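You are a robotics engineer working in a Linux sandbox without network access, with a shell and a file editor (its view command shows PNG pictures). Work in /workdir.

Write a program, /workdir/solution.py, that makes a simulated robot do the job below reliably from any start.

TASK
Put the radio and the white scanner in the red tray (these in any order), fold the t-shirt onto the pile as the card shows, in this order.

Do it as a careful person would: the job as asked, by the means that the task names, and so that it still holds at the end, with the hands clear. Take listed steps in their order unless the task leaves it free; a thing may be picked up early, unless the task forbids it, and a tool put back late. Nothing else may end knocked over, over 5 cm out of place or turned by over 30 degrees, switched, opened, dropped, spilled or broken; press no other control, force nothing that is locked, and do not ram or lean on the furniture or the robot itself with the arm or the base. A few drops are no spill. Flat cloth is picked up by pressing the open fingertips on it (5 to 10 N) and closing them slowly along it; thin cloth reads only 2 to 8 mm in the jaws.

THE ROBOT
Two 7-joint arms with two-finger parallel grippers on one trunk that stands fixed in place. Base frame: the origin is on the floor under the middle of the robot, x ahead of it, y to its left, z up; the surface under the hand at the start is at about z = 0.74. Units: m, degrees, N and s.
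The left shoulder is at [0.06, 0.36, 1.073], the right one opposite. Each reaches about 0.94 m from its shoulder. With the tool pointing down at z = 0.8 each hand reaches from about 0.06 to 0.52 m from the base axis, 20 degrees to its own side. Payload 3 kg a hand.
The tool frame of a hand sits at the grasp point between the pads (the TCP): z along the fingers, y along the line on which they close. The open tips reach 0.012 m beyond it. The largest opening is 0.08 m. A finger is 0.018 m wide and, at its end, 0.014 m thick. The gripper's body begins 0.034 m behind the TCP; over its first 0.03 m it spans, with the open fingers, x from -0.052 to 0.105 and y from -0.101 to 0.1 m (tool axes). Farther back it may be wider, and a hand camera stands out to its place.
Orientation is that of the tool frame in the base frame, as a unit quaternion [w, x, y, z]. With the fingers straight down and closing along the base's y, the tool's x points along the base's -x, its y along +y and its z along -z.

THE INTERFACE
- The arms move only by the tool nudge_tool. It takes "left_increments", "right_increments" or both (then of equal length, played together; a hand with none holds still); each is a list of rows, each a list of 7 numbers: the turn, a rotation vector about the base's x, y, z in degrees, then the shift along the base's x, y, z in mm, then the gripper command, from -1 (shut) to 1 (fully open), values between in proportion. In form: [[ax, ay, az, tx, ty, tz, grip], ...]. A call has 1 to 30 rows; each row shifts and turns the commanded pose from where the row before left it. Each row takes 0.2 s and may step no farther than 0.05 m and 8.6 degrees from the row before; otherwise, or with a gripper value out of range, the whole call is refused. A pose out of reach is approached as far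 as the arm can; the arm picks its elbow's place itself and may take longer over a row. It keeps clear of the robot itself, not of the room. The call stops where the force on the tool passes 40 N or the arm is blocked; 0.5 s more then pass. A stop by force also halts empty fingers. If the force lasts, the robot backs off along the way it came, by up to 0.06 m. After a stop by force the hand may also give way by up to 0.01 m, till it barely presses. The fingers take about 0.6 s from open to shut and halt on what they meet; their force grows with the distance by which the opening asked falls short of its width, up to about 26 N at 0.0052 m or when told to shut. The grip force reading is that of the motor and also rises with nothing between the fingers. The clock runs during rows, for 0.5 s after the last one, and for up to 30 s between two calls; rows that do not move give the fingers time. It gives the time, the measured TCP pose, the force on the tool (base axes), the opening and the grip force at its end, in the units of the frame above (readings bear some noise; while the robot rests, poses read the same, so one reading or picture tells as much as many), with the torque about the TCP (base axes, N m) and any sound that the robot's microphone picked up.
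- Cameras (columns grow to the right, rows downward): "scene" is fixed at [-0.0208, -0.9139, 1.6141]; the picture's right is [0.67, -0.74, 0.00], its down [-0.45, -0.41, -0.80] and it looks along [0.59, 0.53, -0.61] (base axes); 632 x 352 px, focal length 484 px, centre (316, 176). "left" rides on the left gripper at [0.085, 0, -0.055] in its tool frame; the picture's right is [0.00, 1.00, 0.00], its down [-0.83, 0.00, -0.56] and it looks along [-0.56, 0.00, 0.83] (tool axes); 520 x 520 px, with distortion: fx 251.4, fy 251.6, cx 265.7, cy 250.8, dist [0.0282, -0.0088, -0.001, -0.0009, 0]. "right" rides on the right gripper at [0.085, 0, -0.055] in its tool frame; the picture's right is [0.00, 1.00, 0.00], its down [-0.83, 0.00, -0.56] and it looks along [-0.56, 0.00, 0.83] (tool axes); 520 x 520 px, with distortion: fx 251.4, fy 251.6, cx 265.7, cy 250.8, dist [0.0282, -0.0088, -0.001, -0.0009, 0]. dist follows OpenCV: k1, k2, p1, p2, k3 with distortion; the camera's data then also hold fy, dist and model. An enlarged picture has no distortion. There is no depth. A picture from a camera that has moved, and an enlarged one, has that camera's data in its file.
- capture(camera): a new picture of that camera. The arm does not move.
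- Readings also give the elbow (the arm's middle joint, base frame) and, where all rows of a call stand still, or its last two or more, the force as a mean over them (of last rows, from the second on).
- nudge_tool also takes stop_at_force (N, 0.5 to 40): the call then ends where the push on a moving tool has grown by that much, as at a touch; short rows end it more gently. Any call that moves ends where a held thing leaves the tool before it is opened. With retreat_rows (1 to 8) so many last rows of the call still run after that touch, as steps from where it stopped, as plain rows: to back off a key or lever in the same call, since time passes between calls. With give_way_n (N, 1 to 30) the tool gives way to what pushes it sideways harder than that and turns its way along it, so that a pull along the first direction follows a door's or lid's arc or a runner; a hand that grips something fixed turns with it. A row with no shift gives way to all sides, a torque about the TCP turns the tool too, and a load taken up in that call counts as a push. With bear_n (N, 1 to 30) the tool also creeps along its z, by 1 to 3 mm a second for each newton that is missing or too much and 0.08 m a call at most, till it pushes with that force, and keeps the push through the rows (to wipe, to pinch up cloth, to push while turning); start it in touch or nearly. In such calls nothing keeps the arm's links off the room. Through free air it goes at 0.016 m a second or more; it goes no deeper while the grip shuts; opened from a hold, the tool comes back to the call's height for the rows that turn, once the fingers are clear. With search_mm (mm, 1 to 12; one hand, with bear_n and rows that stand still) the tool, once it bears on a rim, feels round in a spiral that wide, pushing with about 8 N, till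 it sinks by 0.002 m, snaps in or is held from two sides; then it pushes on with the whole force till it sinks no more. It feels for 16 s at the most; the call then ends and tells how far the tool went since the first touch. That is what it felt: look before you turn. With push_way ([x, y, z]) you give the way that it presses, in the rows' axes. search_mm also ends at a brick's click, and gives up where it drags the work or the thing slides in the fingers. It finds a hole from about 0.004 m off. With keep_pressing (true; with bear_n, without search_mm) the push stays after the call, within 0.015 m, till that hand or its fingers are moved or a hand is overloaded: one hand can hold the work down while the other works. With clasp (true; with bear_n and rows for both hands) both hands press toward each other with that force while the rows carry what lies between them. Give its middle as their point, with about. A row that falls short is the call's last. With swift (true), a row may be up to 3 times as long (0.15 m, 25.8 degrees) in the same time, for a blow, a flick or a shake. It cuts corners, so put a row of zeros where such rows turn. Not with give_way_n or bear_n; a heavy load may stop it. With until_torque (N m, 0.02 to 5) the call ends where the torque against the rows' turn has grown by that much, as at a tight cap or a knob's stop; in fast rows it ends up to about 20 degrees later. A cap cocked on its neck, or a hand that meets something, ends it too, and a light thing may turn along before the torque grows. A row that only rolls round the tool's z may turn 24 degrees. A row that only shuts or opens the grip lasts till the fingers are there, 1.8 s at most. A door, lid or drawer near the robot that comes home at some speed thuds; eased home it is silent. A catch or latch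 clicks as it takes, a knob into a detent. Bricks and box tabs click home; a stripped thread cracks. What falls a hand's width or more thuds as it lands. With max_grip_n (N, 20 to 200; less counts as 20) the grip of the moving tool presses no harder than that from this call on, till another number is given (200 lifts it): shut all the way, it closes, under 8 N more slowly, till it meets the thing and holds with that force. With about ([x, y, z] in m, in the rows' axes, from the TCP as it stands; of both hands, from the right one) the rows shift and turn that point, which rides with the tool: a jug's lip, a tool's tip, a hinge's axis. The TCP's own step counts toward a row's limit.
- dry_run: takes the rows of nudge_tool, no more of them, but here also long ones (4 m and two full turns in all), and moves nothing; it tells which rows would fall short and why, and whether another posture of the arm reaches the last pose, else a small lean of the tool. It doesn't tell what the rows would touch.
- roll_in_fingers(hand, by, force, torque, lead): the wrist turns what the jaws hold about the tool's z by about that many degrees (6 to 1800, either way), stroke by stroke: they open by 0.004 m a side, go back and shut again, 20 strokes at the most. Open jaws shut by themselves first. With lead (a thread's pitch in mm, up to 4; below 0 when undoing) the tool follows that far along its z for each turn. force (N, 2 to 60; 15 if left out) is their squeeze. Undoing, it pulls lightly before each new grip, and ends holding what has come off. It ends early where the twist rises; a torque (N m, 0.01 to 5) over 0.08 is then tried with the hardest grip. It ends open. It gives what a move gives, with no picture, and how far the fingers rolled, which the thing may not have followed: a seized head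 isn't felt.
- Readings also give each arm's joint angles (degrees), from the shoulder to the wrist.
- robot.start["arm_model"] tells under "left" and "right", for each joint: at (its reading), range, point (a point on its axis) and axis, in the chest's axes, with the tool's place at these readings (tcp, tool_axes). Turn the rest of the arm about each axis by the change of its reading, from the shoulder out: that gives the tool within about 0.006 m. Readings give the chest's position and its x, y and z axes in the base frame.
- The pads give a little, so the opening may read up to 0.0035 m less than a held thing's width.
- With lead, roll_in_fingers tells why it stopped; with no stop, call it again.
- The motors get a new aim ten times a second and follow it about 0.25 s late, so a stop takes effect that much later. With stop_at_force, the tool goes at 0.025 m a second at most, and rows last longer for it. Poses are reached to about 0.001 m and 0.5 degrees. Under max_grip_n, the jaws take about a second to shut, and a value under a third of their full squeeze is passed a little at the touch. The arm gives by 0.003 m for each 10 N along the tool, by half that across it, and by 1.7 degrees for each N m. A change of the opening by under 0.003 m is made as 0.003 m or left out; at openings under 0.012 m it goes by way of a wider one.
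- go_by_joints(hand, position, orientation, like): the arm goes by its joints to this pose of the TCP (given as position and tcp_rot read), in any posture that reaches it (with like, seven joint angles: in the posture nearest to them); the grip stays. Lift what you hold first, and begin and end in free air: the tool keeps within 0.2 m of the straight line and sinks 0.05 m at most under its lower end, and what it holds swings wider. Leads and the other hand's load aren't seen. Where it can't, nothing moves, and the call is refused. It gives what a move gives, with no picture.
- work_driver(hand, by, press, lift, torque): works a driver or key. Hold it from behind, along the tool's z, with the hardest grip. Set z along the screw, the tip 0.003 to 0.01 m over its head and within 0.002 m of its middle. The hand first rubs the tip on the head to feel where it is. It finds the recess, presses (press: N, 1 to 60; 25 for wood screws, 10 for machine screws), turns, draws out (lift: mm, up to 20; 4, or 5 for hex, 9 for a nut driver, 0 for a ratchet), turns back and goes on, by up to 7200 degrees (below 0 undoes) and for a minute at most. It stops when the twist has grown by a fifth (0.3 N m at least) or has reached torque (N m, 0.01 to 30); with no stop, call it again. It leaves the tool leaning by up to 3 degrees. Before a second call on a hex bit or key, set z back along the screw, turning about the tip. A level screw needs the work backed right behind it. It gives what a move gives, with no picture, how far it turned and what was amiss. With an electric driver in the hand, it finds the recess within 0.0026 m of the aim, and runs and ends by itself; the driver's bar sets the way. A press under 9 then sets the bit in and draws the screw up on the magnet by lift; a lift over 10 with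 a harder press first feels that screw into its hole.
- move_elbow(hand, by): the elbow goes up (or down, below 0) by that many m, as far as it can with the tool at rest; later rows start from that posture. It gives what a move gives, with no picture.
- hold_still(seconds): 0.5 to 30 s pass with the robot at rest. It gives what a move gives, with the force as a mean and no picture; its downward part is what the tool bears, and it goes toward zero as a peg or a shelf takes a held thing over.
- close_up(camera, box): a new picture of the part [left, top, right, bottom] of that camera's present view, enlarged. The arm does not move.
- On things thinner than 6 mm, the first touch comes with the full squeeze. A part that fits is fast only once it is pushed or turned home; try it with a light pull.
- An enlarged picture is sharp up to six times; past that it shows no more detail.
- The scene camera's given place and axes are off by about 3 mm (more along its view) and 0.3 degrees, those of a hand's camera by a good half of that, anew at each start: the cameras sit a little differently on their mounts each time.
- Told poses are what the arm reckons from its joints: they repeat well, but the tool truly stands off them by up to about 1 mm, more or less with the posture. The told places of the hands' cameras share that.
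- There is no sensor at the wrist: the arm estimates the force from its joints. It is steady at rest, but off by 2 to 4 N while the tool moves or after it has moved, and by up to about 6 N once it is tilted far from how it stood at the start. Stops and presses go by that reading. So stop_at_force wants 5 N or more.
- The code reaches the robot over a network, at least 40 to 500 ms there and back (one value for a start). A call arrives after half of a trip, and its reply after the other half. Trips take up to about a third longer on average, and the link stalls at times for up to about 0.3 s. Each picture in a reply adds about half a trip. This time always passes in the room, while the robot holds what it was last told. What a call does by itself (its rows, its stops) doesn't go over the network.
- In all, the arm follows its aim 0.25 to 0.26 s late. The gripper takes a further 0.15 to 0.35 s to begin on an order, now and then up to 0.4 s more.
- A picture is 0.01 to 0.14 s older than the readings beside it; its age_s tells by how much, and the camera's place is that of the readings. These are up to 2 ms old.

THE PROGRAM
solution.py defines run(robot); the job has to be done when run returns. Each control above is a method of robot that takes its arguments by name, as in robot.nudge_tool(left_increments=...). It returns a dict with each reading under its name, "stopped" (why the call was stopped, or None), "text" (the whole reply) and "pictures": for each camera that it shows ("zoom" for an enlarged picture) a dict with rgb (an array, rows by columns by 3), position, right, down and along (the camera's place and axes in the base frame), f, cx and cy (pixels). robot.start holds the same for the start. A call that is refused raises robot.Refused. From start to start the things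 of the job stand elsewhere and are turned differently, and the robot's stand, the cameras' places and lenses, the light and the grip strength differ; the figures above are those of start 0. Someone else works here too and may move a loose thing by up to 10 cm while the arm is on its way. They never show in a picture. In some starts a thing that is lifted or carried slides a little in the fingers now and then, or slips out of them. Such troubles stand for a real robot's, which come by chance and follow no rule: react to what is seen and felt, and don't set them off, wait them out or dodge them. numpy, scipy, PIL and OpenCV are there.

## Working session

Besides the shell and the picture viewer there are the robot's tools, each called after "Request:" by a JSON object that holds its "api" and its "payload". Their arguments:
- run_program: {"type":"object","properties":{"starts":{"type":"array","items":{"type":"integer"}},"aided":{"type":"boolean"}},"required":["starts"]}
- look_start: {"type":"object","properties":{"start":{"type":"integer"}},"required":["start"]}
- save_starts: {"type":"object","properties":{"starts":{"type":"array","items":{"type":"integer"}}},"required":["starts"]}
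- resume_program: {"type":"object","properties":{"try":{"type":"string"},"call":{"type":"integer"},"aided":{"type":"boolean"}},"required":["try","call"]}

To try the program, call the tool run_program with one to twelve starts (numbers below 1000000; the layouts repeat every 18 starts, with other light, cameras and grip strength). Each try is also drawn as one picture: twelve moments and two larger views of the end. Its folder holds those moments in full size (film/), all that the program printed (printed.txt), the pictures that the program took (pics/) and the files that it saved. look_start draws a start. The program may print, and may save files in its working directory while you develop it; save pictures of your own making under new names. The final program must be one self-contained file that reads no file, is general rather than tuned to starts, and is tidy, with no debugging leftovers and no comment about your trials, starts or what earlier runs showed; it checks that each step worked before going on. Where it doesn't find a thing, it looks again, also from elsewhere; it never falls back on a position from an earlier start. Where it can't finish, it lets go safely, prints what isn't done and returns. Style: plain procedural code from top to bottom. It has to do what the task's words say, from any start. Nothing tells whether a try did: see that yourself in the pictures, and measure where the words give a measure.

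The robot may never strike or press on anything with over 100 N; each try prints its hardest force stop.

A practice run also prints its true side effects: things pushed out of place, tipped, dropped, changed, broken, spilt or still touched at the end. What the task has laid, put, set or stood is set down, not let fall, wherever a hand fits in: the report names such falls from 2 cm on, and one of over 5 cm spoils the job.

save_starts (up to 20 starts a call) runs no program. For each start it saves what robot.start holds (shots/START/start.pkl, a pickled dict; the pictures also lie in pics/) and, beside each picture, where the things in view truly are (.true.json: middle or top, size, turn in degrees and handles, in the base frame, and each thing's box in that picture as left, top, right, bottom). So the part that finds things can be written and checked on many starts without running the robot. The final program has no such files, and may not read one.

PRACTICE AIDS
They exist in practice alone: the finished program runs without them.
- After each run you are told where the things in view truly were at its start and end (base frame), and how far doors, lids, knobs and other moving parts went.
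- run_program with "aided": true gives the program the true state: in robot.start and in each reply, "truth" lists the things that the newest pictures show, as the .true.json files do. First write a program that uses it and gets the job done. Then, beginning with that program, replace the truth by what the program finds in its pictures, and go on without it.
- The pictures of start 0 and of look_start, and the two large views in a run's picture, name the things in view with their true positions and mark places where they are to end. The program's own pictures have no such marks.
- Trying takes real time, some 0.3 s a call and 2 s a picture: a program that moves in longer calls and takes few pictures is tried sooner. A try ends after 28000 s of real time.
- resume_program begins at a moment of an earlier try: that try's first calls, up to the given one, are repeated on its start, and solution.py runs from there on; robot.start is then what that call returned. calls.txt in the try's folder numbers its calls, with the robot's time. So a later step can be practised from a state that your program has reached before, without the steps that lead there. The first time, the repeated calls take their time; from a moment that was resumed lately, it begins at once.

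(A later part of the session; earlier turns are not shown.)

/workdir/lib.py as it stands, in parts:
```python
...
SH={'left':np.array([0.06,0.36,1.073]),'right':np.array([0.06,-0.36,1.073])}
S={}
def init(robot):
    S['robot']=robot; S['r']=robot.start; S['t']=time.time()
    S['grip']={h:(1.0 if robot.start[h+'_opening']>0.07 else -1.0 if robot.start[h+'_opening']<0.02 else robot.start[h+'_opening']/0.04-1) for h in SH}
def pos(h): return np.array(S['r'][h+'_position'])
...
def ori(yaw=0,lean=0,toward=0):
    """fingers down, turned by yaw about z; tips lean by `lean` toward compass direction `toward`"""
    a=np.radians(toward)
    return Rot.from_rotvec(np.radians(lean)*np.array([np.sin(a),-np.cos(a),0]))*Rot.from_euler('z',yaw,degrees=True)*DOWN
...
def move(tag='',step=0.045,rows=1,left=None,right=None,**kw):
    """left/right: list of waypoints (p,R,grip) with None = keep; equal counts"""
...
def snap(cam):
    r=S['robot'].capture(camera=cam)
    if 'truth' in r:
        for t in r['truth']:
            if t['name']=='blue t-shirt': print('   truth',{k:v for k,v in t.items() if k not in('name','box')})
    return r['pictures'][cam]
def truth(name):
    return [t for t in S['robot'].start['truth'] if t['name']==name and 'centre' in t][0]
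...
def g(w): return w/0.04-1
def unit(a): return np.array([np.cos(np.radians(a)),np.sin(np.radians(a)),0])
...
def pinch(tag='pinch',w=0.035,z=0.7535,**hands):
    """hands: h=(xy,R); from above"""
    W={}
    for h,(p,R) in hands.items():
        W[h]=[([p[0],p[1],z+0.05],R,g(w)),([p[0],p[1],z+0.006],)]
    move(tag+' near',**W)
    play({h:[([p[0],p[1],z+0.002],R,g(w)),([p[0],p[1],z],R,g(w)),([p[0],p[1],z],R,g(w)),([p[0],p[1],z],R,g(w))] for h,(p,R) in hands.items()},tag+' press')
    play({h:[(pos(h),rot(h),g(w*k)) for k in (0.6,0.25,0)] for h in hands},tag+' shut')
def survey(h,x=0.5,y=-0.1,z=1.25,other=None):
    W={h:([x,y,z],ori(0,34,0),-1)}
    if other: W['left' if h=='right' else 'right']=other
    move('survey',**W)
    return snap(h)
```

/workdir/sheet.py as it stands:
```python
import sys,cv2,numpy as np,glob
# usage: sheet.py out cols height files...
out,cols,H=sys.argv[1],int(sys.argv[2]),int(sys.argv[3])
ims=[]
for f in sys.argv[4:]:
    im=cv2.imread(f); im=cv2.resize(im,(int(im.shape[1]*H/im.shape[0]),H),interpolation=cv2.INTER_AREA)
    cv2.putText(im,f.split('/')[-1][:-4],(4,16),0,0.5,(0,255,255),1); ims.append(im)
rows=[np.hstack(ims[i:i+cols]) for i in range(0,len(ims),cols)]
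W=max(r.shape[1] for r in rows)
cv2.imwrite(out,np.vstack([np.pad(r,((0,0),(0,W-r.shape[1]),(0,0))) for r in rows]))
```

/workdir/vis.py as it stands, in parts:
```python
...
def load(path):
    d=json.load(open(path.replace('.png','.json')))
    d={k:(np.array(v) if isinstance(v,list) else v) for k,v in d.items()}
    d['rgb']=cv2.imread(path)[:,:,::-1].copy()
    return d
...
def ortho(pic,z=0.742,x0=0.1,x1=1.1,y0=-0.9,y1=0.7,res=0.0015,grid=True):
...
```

```bash
cd /workdir; sed -i "s/print('   truth',{k:v for k,v in t.items() if k not in('name','box')})/open('truth.txt','a').write('%s %s\\\\n'%(r.get('clock',S['r']['clock']),t))/" lib.py; grep -n "truth.txt" lib.py
ls runs/004_start0/pics/*.png; grep -v truth runs/004_start2/printed.txt | tail -n +13 | cut -c1-200
python3 -c "
from vis import *
import glob
a=ortho(load(sorted(glob.glob('runs/004_start0/pics/*right.png'))[-1]),x0=0.2,x1=1.0,y0=-0.55,y1=0.4,res=0.001)
b=ortho(load(sorted(glob.glob('runs/004_start3/pics/*right.png'))[-1]),x0=0.3,x1=1.1,y0=-0.65,y1=0.3,res=0.001)
cv2.imwrite('tmp/a.png',np.hstack([a,b]))
"
python3 sheet.py tmp/b.png 5 260 $(ls runs/004_start0/pics/*.png | tail -n +4 | head -8) $(ls runs/004_start2/pics/*.png | tail -n +4| head -5)
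```

```text
52:            if t['name']=='blue t-shirt': open('truth.txt','a').write('%s %s\n'%(r.get('clock',S['r']['clock']),t))
runs/004_start0/pics/000_left.png
runs/004_start0/pics/000_right.png
runs/004_start0/pics/000_scene.png
runs/004_start0/pics/022_right.png
runs/004_start0/pics/025_scene.png
runs/004_start0/pics/027_left.png
runs/004_start0/pics/033_left.png
runs/004_start0/pics/036_scene.png
runs/004_start0/pics/038_scene.png
runs/004_start0/pics/041_scene.png
runs/004_start0/pics/046_right.png
runs/004_start0/pics/047_scene.png
park         t=31.5 real=33 l [0.45  0.42  1.001] F[-0.5, 0.0, 0.7] o0.0346 r [ 0.623 -0.137  0.95 ] F[-1.9, 0.8, 0.5] o0.0350 
pinch near   t=33.2 real=37 l [0.45  0.42  1.001] F[0.1, 0.3, 1.3] o0.0346 r [ 0.673 -0.088  0.761] F[-0.6, 0.7, 0.6] o0.0350 
pinch press  t=34.8 real=49 l [0.451 0.42  1.001] F[0.1, -0.4, 1.2] o0.0346 r [ 0.674 -0.088  0.754] F[-1.8, 0.3, 5.6] o0.0350 
pinch shut   t=37.0 real=66 l [0.451 0.42  1.001] F[0.0, -0.5, 1.2] o0.0346 r [ 0.674 -0.088  0.755] F[-0.7, 1.5, 4.2] o0.0023 
carryT       t=41.4 real=110 l [0.451 0.42  1.001] F[-0.8, 1.4, 1.2] o0.0346 r [ 0.587 -0.53   1.017] F[-1.0, 1.7, -2.1] o0.0023 
toH          t=46.1 real=144 l [ 0.379 -0.322  0.9  ] F[0.6, 1.5, 1.6] o0.0346 r [ 0.587 -0.53   1.017] F[-0.3, 1.7, -0.6] o0.0023 
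pinch near   t=48.2 real=158 l [ 0.381 -0.323  0.76 ] F[2.1, 1.1, 1.0] o0.0346 r [ 0.587 -0.53   1.017] F[-0.1, 1.6, -0.8] o0.0023 
pinch press  t=49.8 real=170 l [ 0.38  -0.325  0.755] F[-1.0, 1.2, 4.0] o0.0346 r [ 0.587 -0.53   1.017] F[-0.2, 1.7, -0.7] o0.0023 
pinch shut   t=52.5 real=188 l [ 0.38  -0.325  0.755] F[0.1, -0.3, 6.8] o0.0000 r [ 0.587 -0.53   1.017] F[-0.4, 1.9, -0.5] o0.0023 
lift         t=58.4 real=249 l [0.324 0.092 1.417] F[1.6, 1.1, 0.7] o0.0000 r [ 0.325 -0.45   1.499] F[-1.2, -0.7, -0.4] o0.0023 
back         t=61.8 real=278 l [0.205 0.09  1.25 ] F[-0.8, 1.3, 1.2] o0.0000 r [ 0.205 -0.45   1.331] F[-0.3, 0.8, 1.0] o0.0023 
lay          t=67.5 real=338 l [0.724 0.09  0.776] F[0.8, -0.1, 2.2] o0.0000 r [ 0.825 -0.45   0.777] F[-3.5, 1.8, 0.6] o0.0023 
open         t=69.3 real=353 l [0.725 0.09  0.776] F[-0.1, 1.4, 0.8] o0.0300 r [ 0.826 -0.45   0.776] F[-0.8, 1.7, 1.4] o0.0300 
up           t=70.7 real=360 l [0.705 0.09  0.875] F[1.2, 0.7, -1.4] o0.0300 r [ 0.805 -0.45   0.873] F[0.7, 1.1, -0.5] o0.0300 
survey       t=75.3 real=377 l [0.449 0.45  1.1  ] F[2.6, 0.9, 0.2] o0.0802 r [ 0.525 -0.25   1.253] F[1.5, 1.5, -1.3] o0.0000 
```

View /workdir/tmp/a.png

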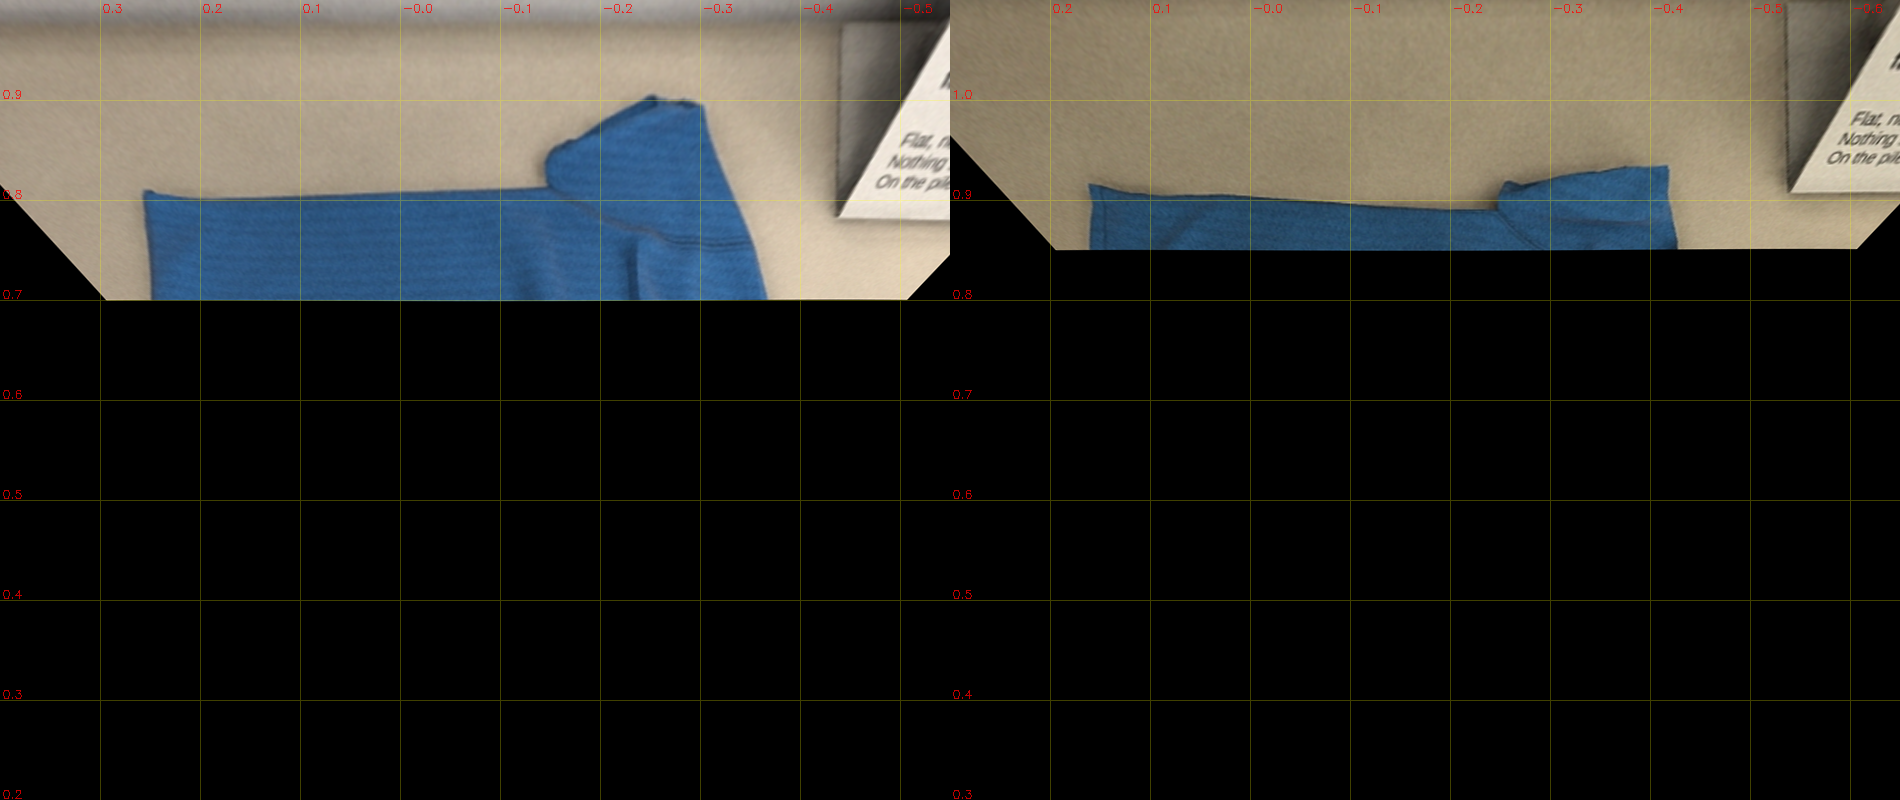

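View /workdir/tmp/b.png

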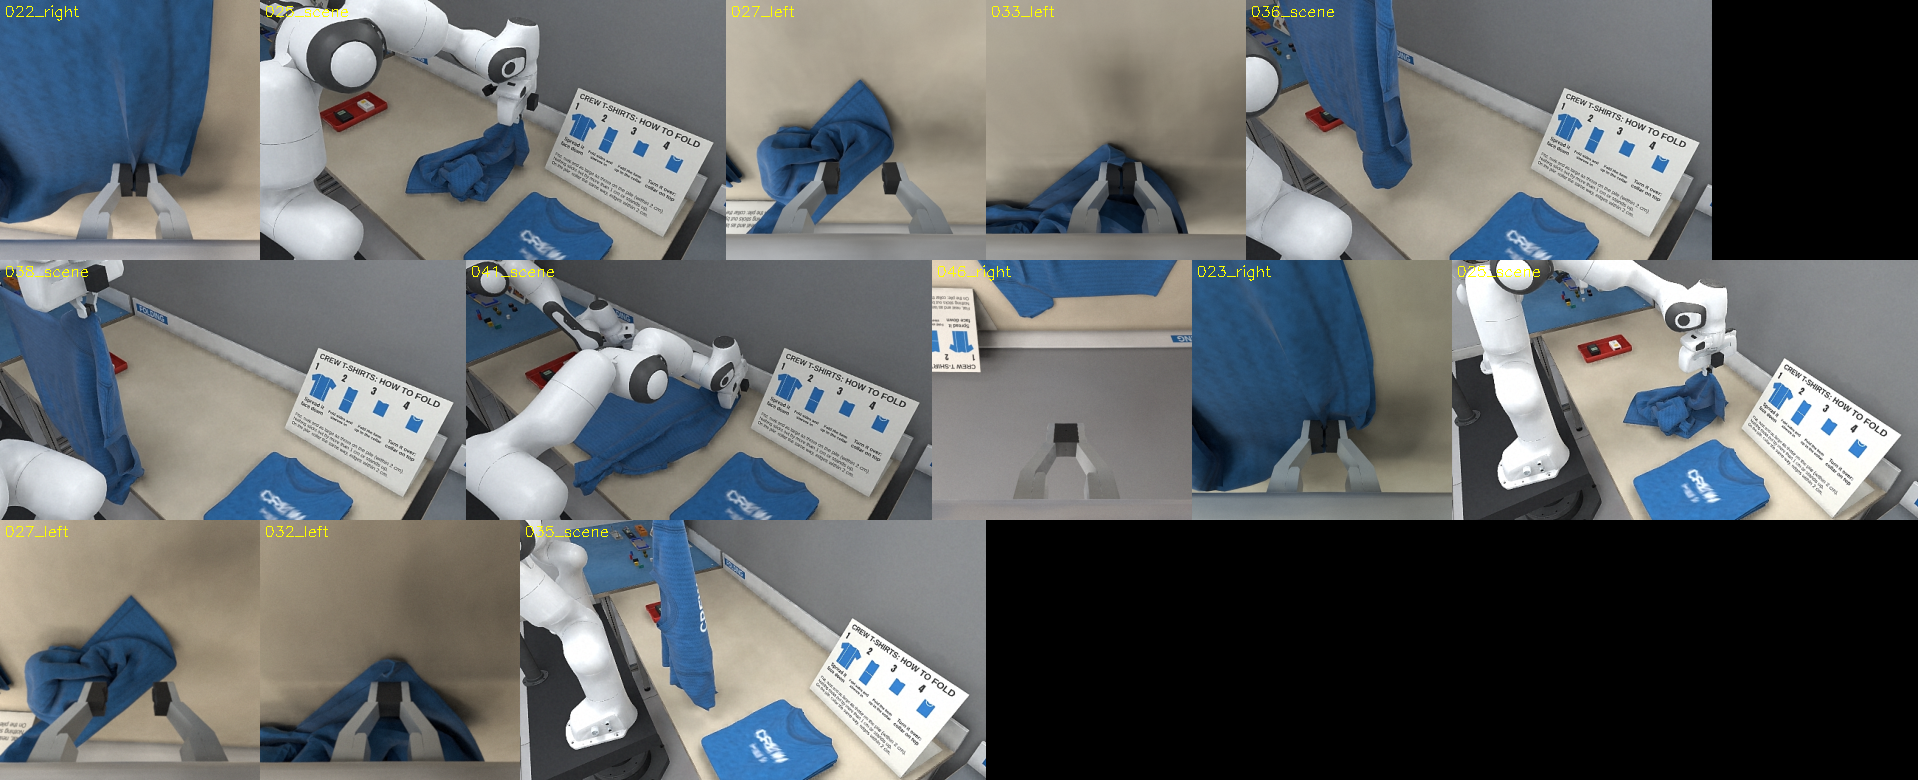

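```bash
cd /workdir; sed -i 's/ori(0,34,0),-1/ori(0,34,180),-1/' lib.py; tail -8 runs/004_start0/calls.txt
cat > exp.py <<'EOF'
import os
def run(robot):
    init(robot)
    print(os.getcwd(), os.listdir('.'), os.getpid())
    survey('right',x=0.55,y=-0.08,z=1.2)
    robot.close_up(camera='right',box=[40,80,280,320])
    robot.close_up(camera='right',box=[240,80,480,320])
    move('s',right=([0.55,-0.35,1.1],)); snap('right')
    move('s',right=([0.52,-0.62,1.1],)); snap('right')
    print(S['robot'].capture(camera='right').get('truth'))
    move('s',right=([0.5,-0.62,0.82],ori(0),g(0.03)))
    move('touch',right=([0.5,-0.62,0.76],),step=0.005,stop_at_force=6)
    snap('right')
    move('s',right=[([0.5,-0.62,0.84],),([0.5,-0.80,0.84],None,-1),([0.5,-0.80,0.762],)])
    move('push',right=([0.5,-0.74,0.762],),step=0.005,stop_at_force=12)
    snap('right')
    move('s',right=[([0.5,-0.80,0.762],),([0.5,-0.80,0.9],)])
    survey('right',x=0.52,y=-0.62,z=1.1)
EOF
cat lib.py exp.py > solution.py
```

```text
29 64.5 s capture
30 70.1 s nudge_tool
31 70.5 s capture
32 72.3 s nudge_tool
33 74.0 s nudge_tool
34 78.7 s nudge_tool
35 79.1 s capture
36 79.7 s capture
```

Request:
{"api": "resume_program", "payload": {"try": "004_start0", "call": 36, "aided": true}}

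```text
start 0: the program ran to its end; ended at 108 s after 18 calls; force stops 0; side effects: none; picture: runs/005_start0/film.png
truly, at the start (base frame, m): radio middle [0.536, 0.11, 0.753], turned 100.0 degrees; red tray top [0.52, 0.37, 0.744], turned -90.0 degrees; white scanner middle [0.646, 0.198, 0.751], turned 91.0 degrees; blue t-shirt middle [0.598, -0.207, 0.762], its own corners (two of the hem, then the upper outer ends) [[0.565, -0.283, 0.743], [0.381, -0.166, 0.742], [0.73, 0.066, 0.748], [0.513, -0.348, 0.741]], the middle of its top edge [0.802, -0.24, 0.742], 37% lying open; red tray middle [0.52, 0.37, 0.755], turned -90.0 degrees
truly, at the end (base frame, m): radio middle [0.467, 0.369, 0.757], turned 90.0 degrees; red tray top [0.52, 0.37, 0.744], turned -90.0 degrees; white scanner middle [0.575, 0.369, 0.755], turned 90.0 degrees; blue t-shirt middle [0.561, -0.089, 0.746], its own corners (two of the hem, then the upper outer ends) [[0.334, 0.231, 0.742], [0.798, 0.238, 0.741], [0.887, -0.277, 0.754], [0.264, -0.218, 0.708]], the middle of its top edge [0.539, -0.352, 0.742], 87% lying open; folded blue t-shirt middle [0.499, -0.581, 0.769], turned -90.0 degrees; folded blue t-shirt middle [0.516, -0.587, 0.749], turned -92.0 degrees; red tray middle [0.52, 0.37, 0.755], turned -90.0 degrees; folding card middle [0.872, -0.647, 0.873], turned -91.0 degrees
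.4, 0.6, -0.4] o0.0000 
s            t=86.5 real=7 l [0.451 0.45  1.1  ] F[-2.4, 0.3, 0.1] o0.0801 r [ 0.55  -0.351  1.1  ] F[0.1, 0.0, 0.8] o0.0000 
s            t=89.3 real=9 l [0.451 0.451 1.1  ] F[-2.6, 0.8, 0.2] o0.0801 r [ 0.52 -0.62  1.1 ] F[0.1, 0.6, 0.0] o0.0000 
[{'name': 'radio', 'centre': [0.467, 0.369, 0.757], 'size': [0.099, 0.048, 0.026], 'yaw': 90.0, 'tilt': 0, 'foot_top_z': [0.744, 0.77]}, {'name': 'red tray', 'top': [0.52, 0.37, 0.744], 'size': [0.14, 0.23], 'yaw': -90.0}, {'name': 'white scanner', 'centre': [0.575, 0.369, 0.755], 'size': [0.076, 0.042, 0.022], 'yaw': 90.0, 'tilt': 0, 'foot_top_z': [0.744, 0.766]}, {'name': 'blue t-shirt', 'centre': [0.561, -0.089, 0.746], 'corners': [[0.334, 0.231, 0.742], [0.263, -0.235, 0.73], [0.887, -0.289, 0.753], [0.803, 0.248, 0.748]], 'top_z': 0.774, 'own_corners': [[0.334, 0.231, 0.742], [0.798, 0.238, 0.741], [0.887, -0.277, 0.754], [0.264, -0.218, 0.708]], 'lies_open': 0.87, 'neck': [0.539, -0.352, 0.742]}, {'name': 'folded blue t-shirt', 'centre': [0.5, -0.624, 0.769], 'size': [0.286, 0.372, 0.02], 'yaw': -90.0, 'tilt': 0, 'foot_top_z': [0.76, 0.779]}, {'name': 'folded blue t-shirt', 'centre': [0.517, -0.62, 0.749], 'size': [0.286, 0.372, 0.02], 'yaw': -93.0, 'tilt': 0, 'foot_top_z': [0.736, 0.762]}, {'name': 'red tray', 'centre': [0.52, 0.37, 0.755], 'size': [0.15, 0.24, 0.03], 'yaw': -90.0, 'tilt': 0, 'foot_top_z': [0.74, 0.77]}, {'name': 'folding card', 'centre': [0.872, -0.647, 0.873], 'size': [0.42, 0.193, 0.265], 'yaw': -91.0, 'tilt': 0, 'foot_top_z': [0.74, 1.005]}]
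s            t=92.6 real=13 l [0.451 0.451 1.1  ] F[-2.9, 0.0, 0.7] o0.0801 r [ 0.5   -0.619  0.821] F[0.3, 0.4, 3.8] o0.0299 
touch        t=95.0 real=15 l [0.451 0.45  1.1  ] F[-3.4, 0.3, 0.5] o0.0801 r [ 0.501 -0.62   0.791] F[-0.6, -1.8, 0.1] o0.0299 stopped in row 8 (right hand): the force on the tool changed by as much as was asked; the commanded pose now lies on the row's line, as far along as the tool got
s            t=98.4 real=19 l [0.451 0.45  1.1  ] F[-3.8, 0.6, 0.3] o0.0801 r [ 0.499 -0.8    0.762] F[-1.8, 0.7, -0.2] o0.0000 
push         t=101.9 real=23 l [0.451 0.45  1.1  ] F[-4.7, 1.0, 0.1] o0.0801 r [ 0.5   -0.74   0.762] F[-1.9, -2.0, 0.3] o0.0000 
s            t=104.5 real=26 l [0.451 0.45  1.1  ] F[-4.6, 1.1, -1.0] o0.0801 r [ 0.5   -0.8    0.899] F[-1.5, -2.4, -0.1] o0.0000 
survey       t=107.0 real=28 l [0.451 0.45  1.1  ] F[-3.3, 1.1, 0.3] o0.0801 r [ 0.52  -0.619  1.101] F[0.2, -0.6, 0.7] o0.0000
```

```bash
cd /workdir; ls runs; ls runs/005*/pics/*.png
```

```text
002_start0
003_start0
004_start0
004_start2
004_start3
005_start0
runs/005_start0/pics/048_scene.png
runs/005_start0/pics/050_right.png
runs/005_start0/pics/051_zoom.png
runs/005_start0/pics/052_zoom.png
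runs/005_start0/pics/055_right.png
runs/005_start0/pics/057_right.png
runs/005_start0/pics/058_right.png
runs/005_start0/pics/062_right.png
runs/005_start0/pics/066_right.png
runs/005_start0/pics/070_right.png
```

```bash
cd /workdir; head -3 runs/005_start0/printed.txt | cut -c1-300
python3 -c "
from vis import *
a=ortho(load('runs/005_start0/pics/050_right.png'),x0=0.2,x1=1.0,y0=-0.55,y1=0.4,res=0.001)
b=ortho(load('runs/005_start0/pics/057_right.png'),z=0.779,x0=0.2,x1=1.0,y0=-0.9,y1=-0.4,res=0.001)
cv2.imwrite('tmp/a.png',np.hstack([a,b]))
"
```

```text
/workdir/runs/005_start0 ['.link', 'solution.py', 'printed.txt', 'pics'] 1286
survey       t=82.7 real=2 l [0.451 0.45  1.1  ] F[-1.4, 0.0, 0.6] o0.0801 r [ 0.55  -0.079  1.2  ] F[-1.4, 0.6, -0.4] o0.0000 
s            t=86.5 real=7 l [0.451 0.45  1.1  ] F[-2.4, 0.3, 0.1] o0.0801 r [ 0.55  -0.351  1.1  ] F[0.1, 0.0, 0.8] o0.0000 
```

View /workdir/tmp/a.png

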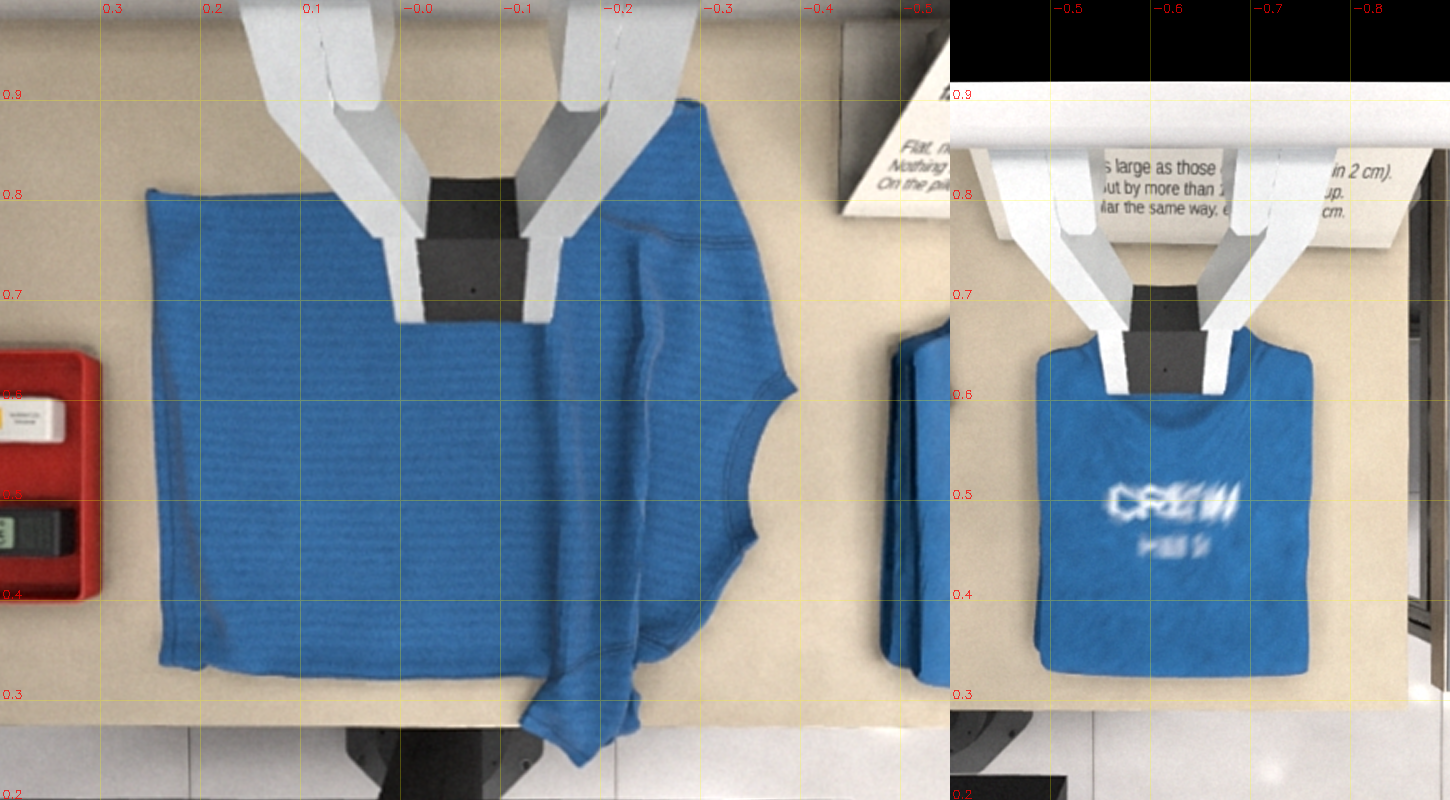

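```bash
cd /workdir
cat > exp.py <<'EOF'
import os, itertools
def run(robot):
    init(robot)
    k=int(os.getcwd().split('start')[-1])//18
    w,z,kind=list(itertools.product((0.035,0.05,0.065),(0.7535,0.7520),('in','edge')))[k]
    sh=truth('blue t-shirt')
    H=np.array(sh['own_corners'][1]); T=np.array(sh['own_corners'][2])
    if kind=='in':
        pH=H+(w/2+0.02)*unit(0); RH=ori(0)
        pT=T+(w/2+0.02)*unit(-90); RT=ori(-90)
    else:
        pH=H+0.035*unit(45)+(w/2-0.005)*unit(-45)*0+0.0*unit(0); RH=ori(45)
        pH=H+0.035*unit(-45)+(w/2-0.008)*unit(45); RH=ori(-45)
        pT=T+0.035*unit(-41)+(w/2-0.008)*unit(-131); RT=ori(-41)
    move('park',left=([pT[0],pT[1],0.9],RT,g(w)),right=([pH[0],pH[1],0.9],RH,g(w)))
    pinch(w=w,z=z,left=(pT,RT),right=(pH,RH))
    F=[S['r'][h+'_wrist_force'][2] for h in SH]; o0=[S['r'][h+'_opening'] for h in SH]
    move('lift',left=(pos('left')+[0,0,0.1],),right=(pos('right')+[0,0,0.1],))
    snap('left'); snap('right')
    print('RES',w,z,kind,F,o0,[S['r'][h+'_opening'] for h in SH],[S['r'][h+'_grip_force'] for h in SH])
EOF
cat lib.py exp.py > solution.py
```

```text
(no output)
```

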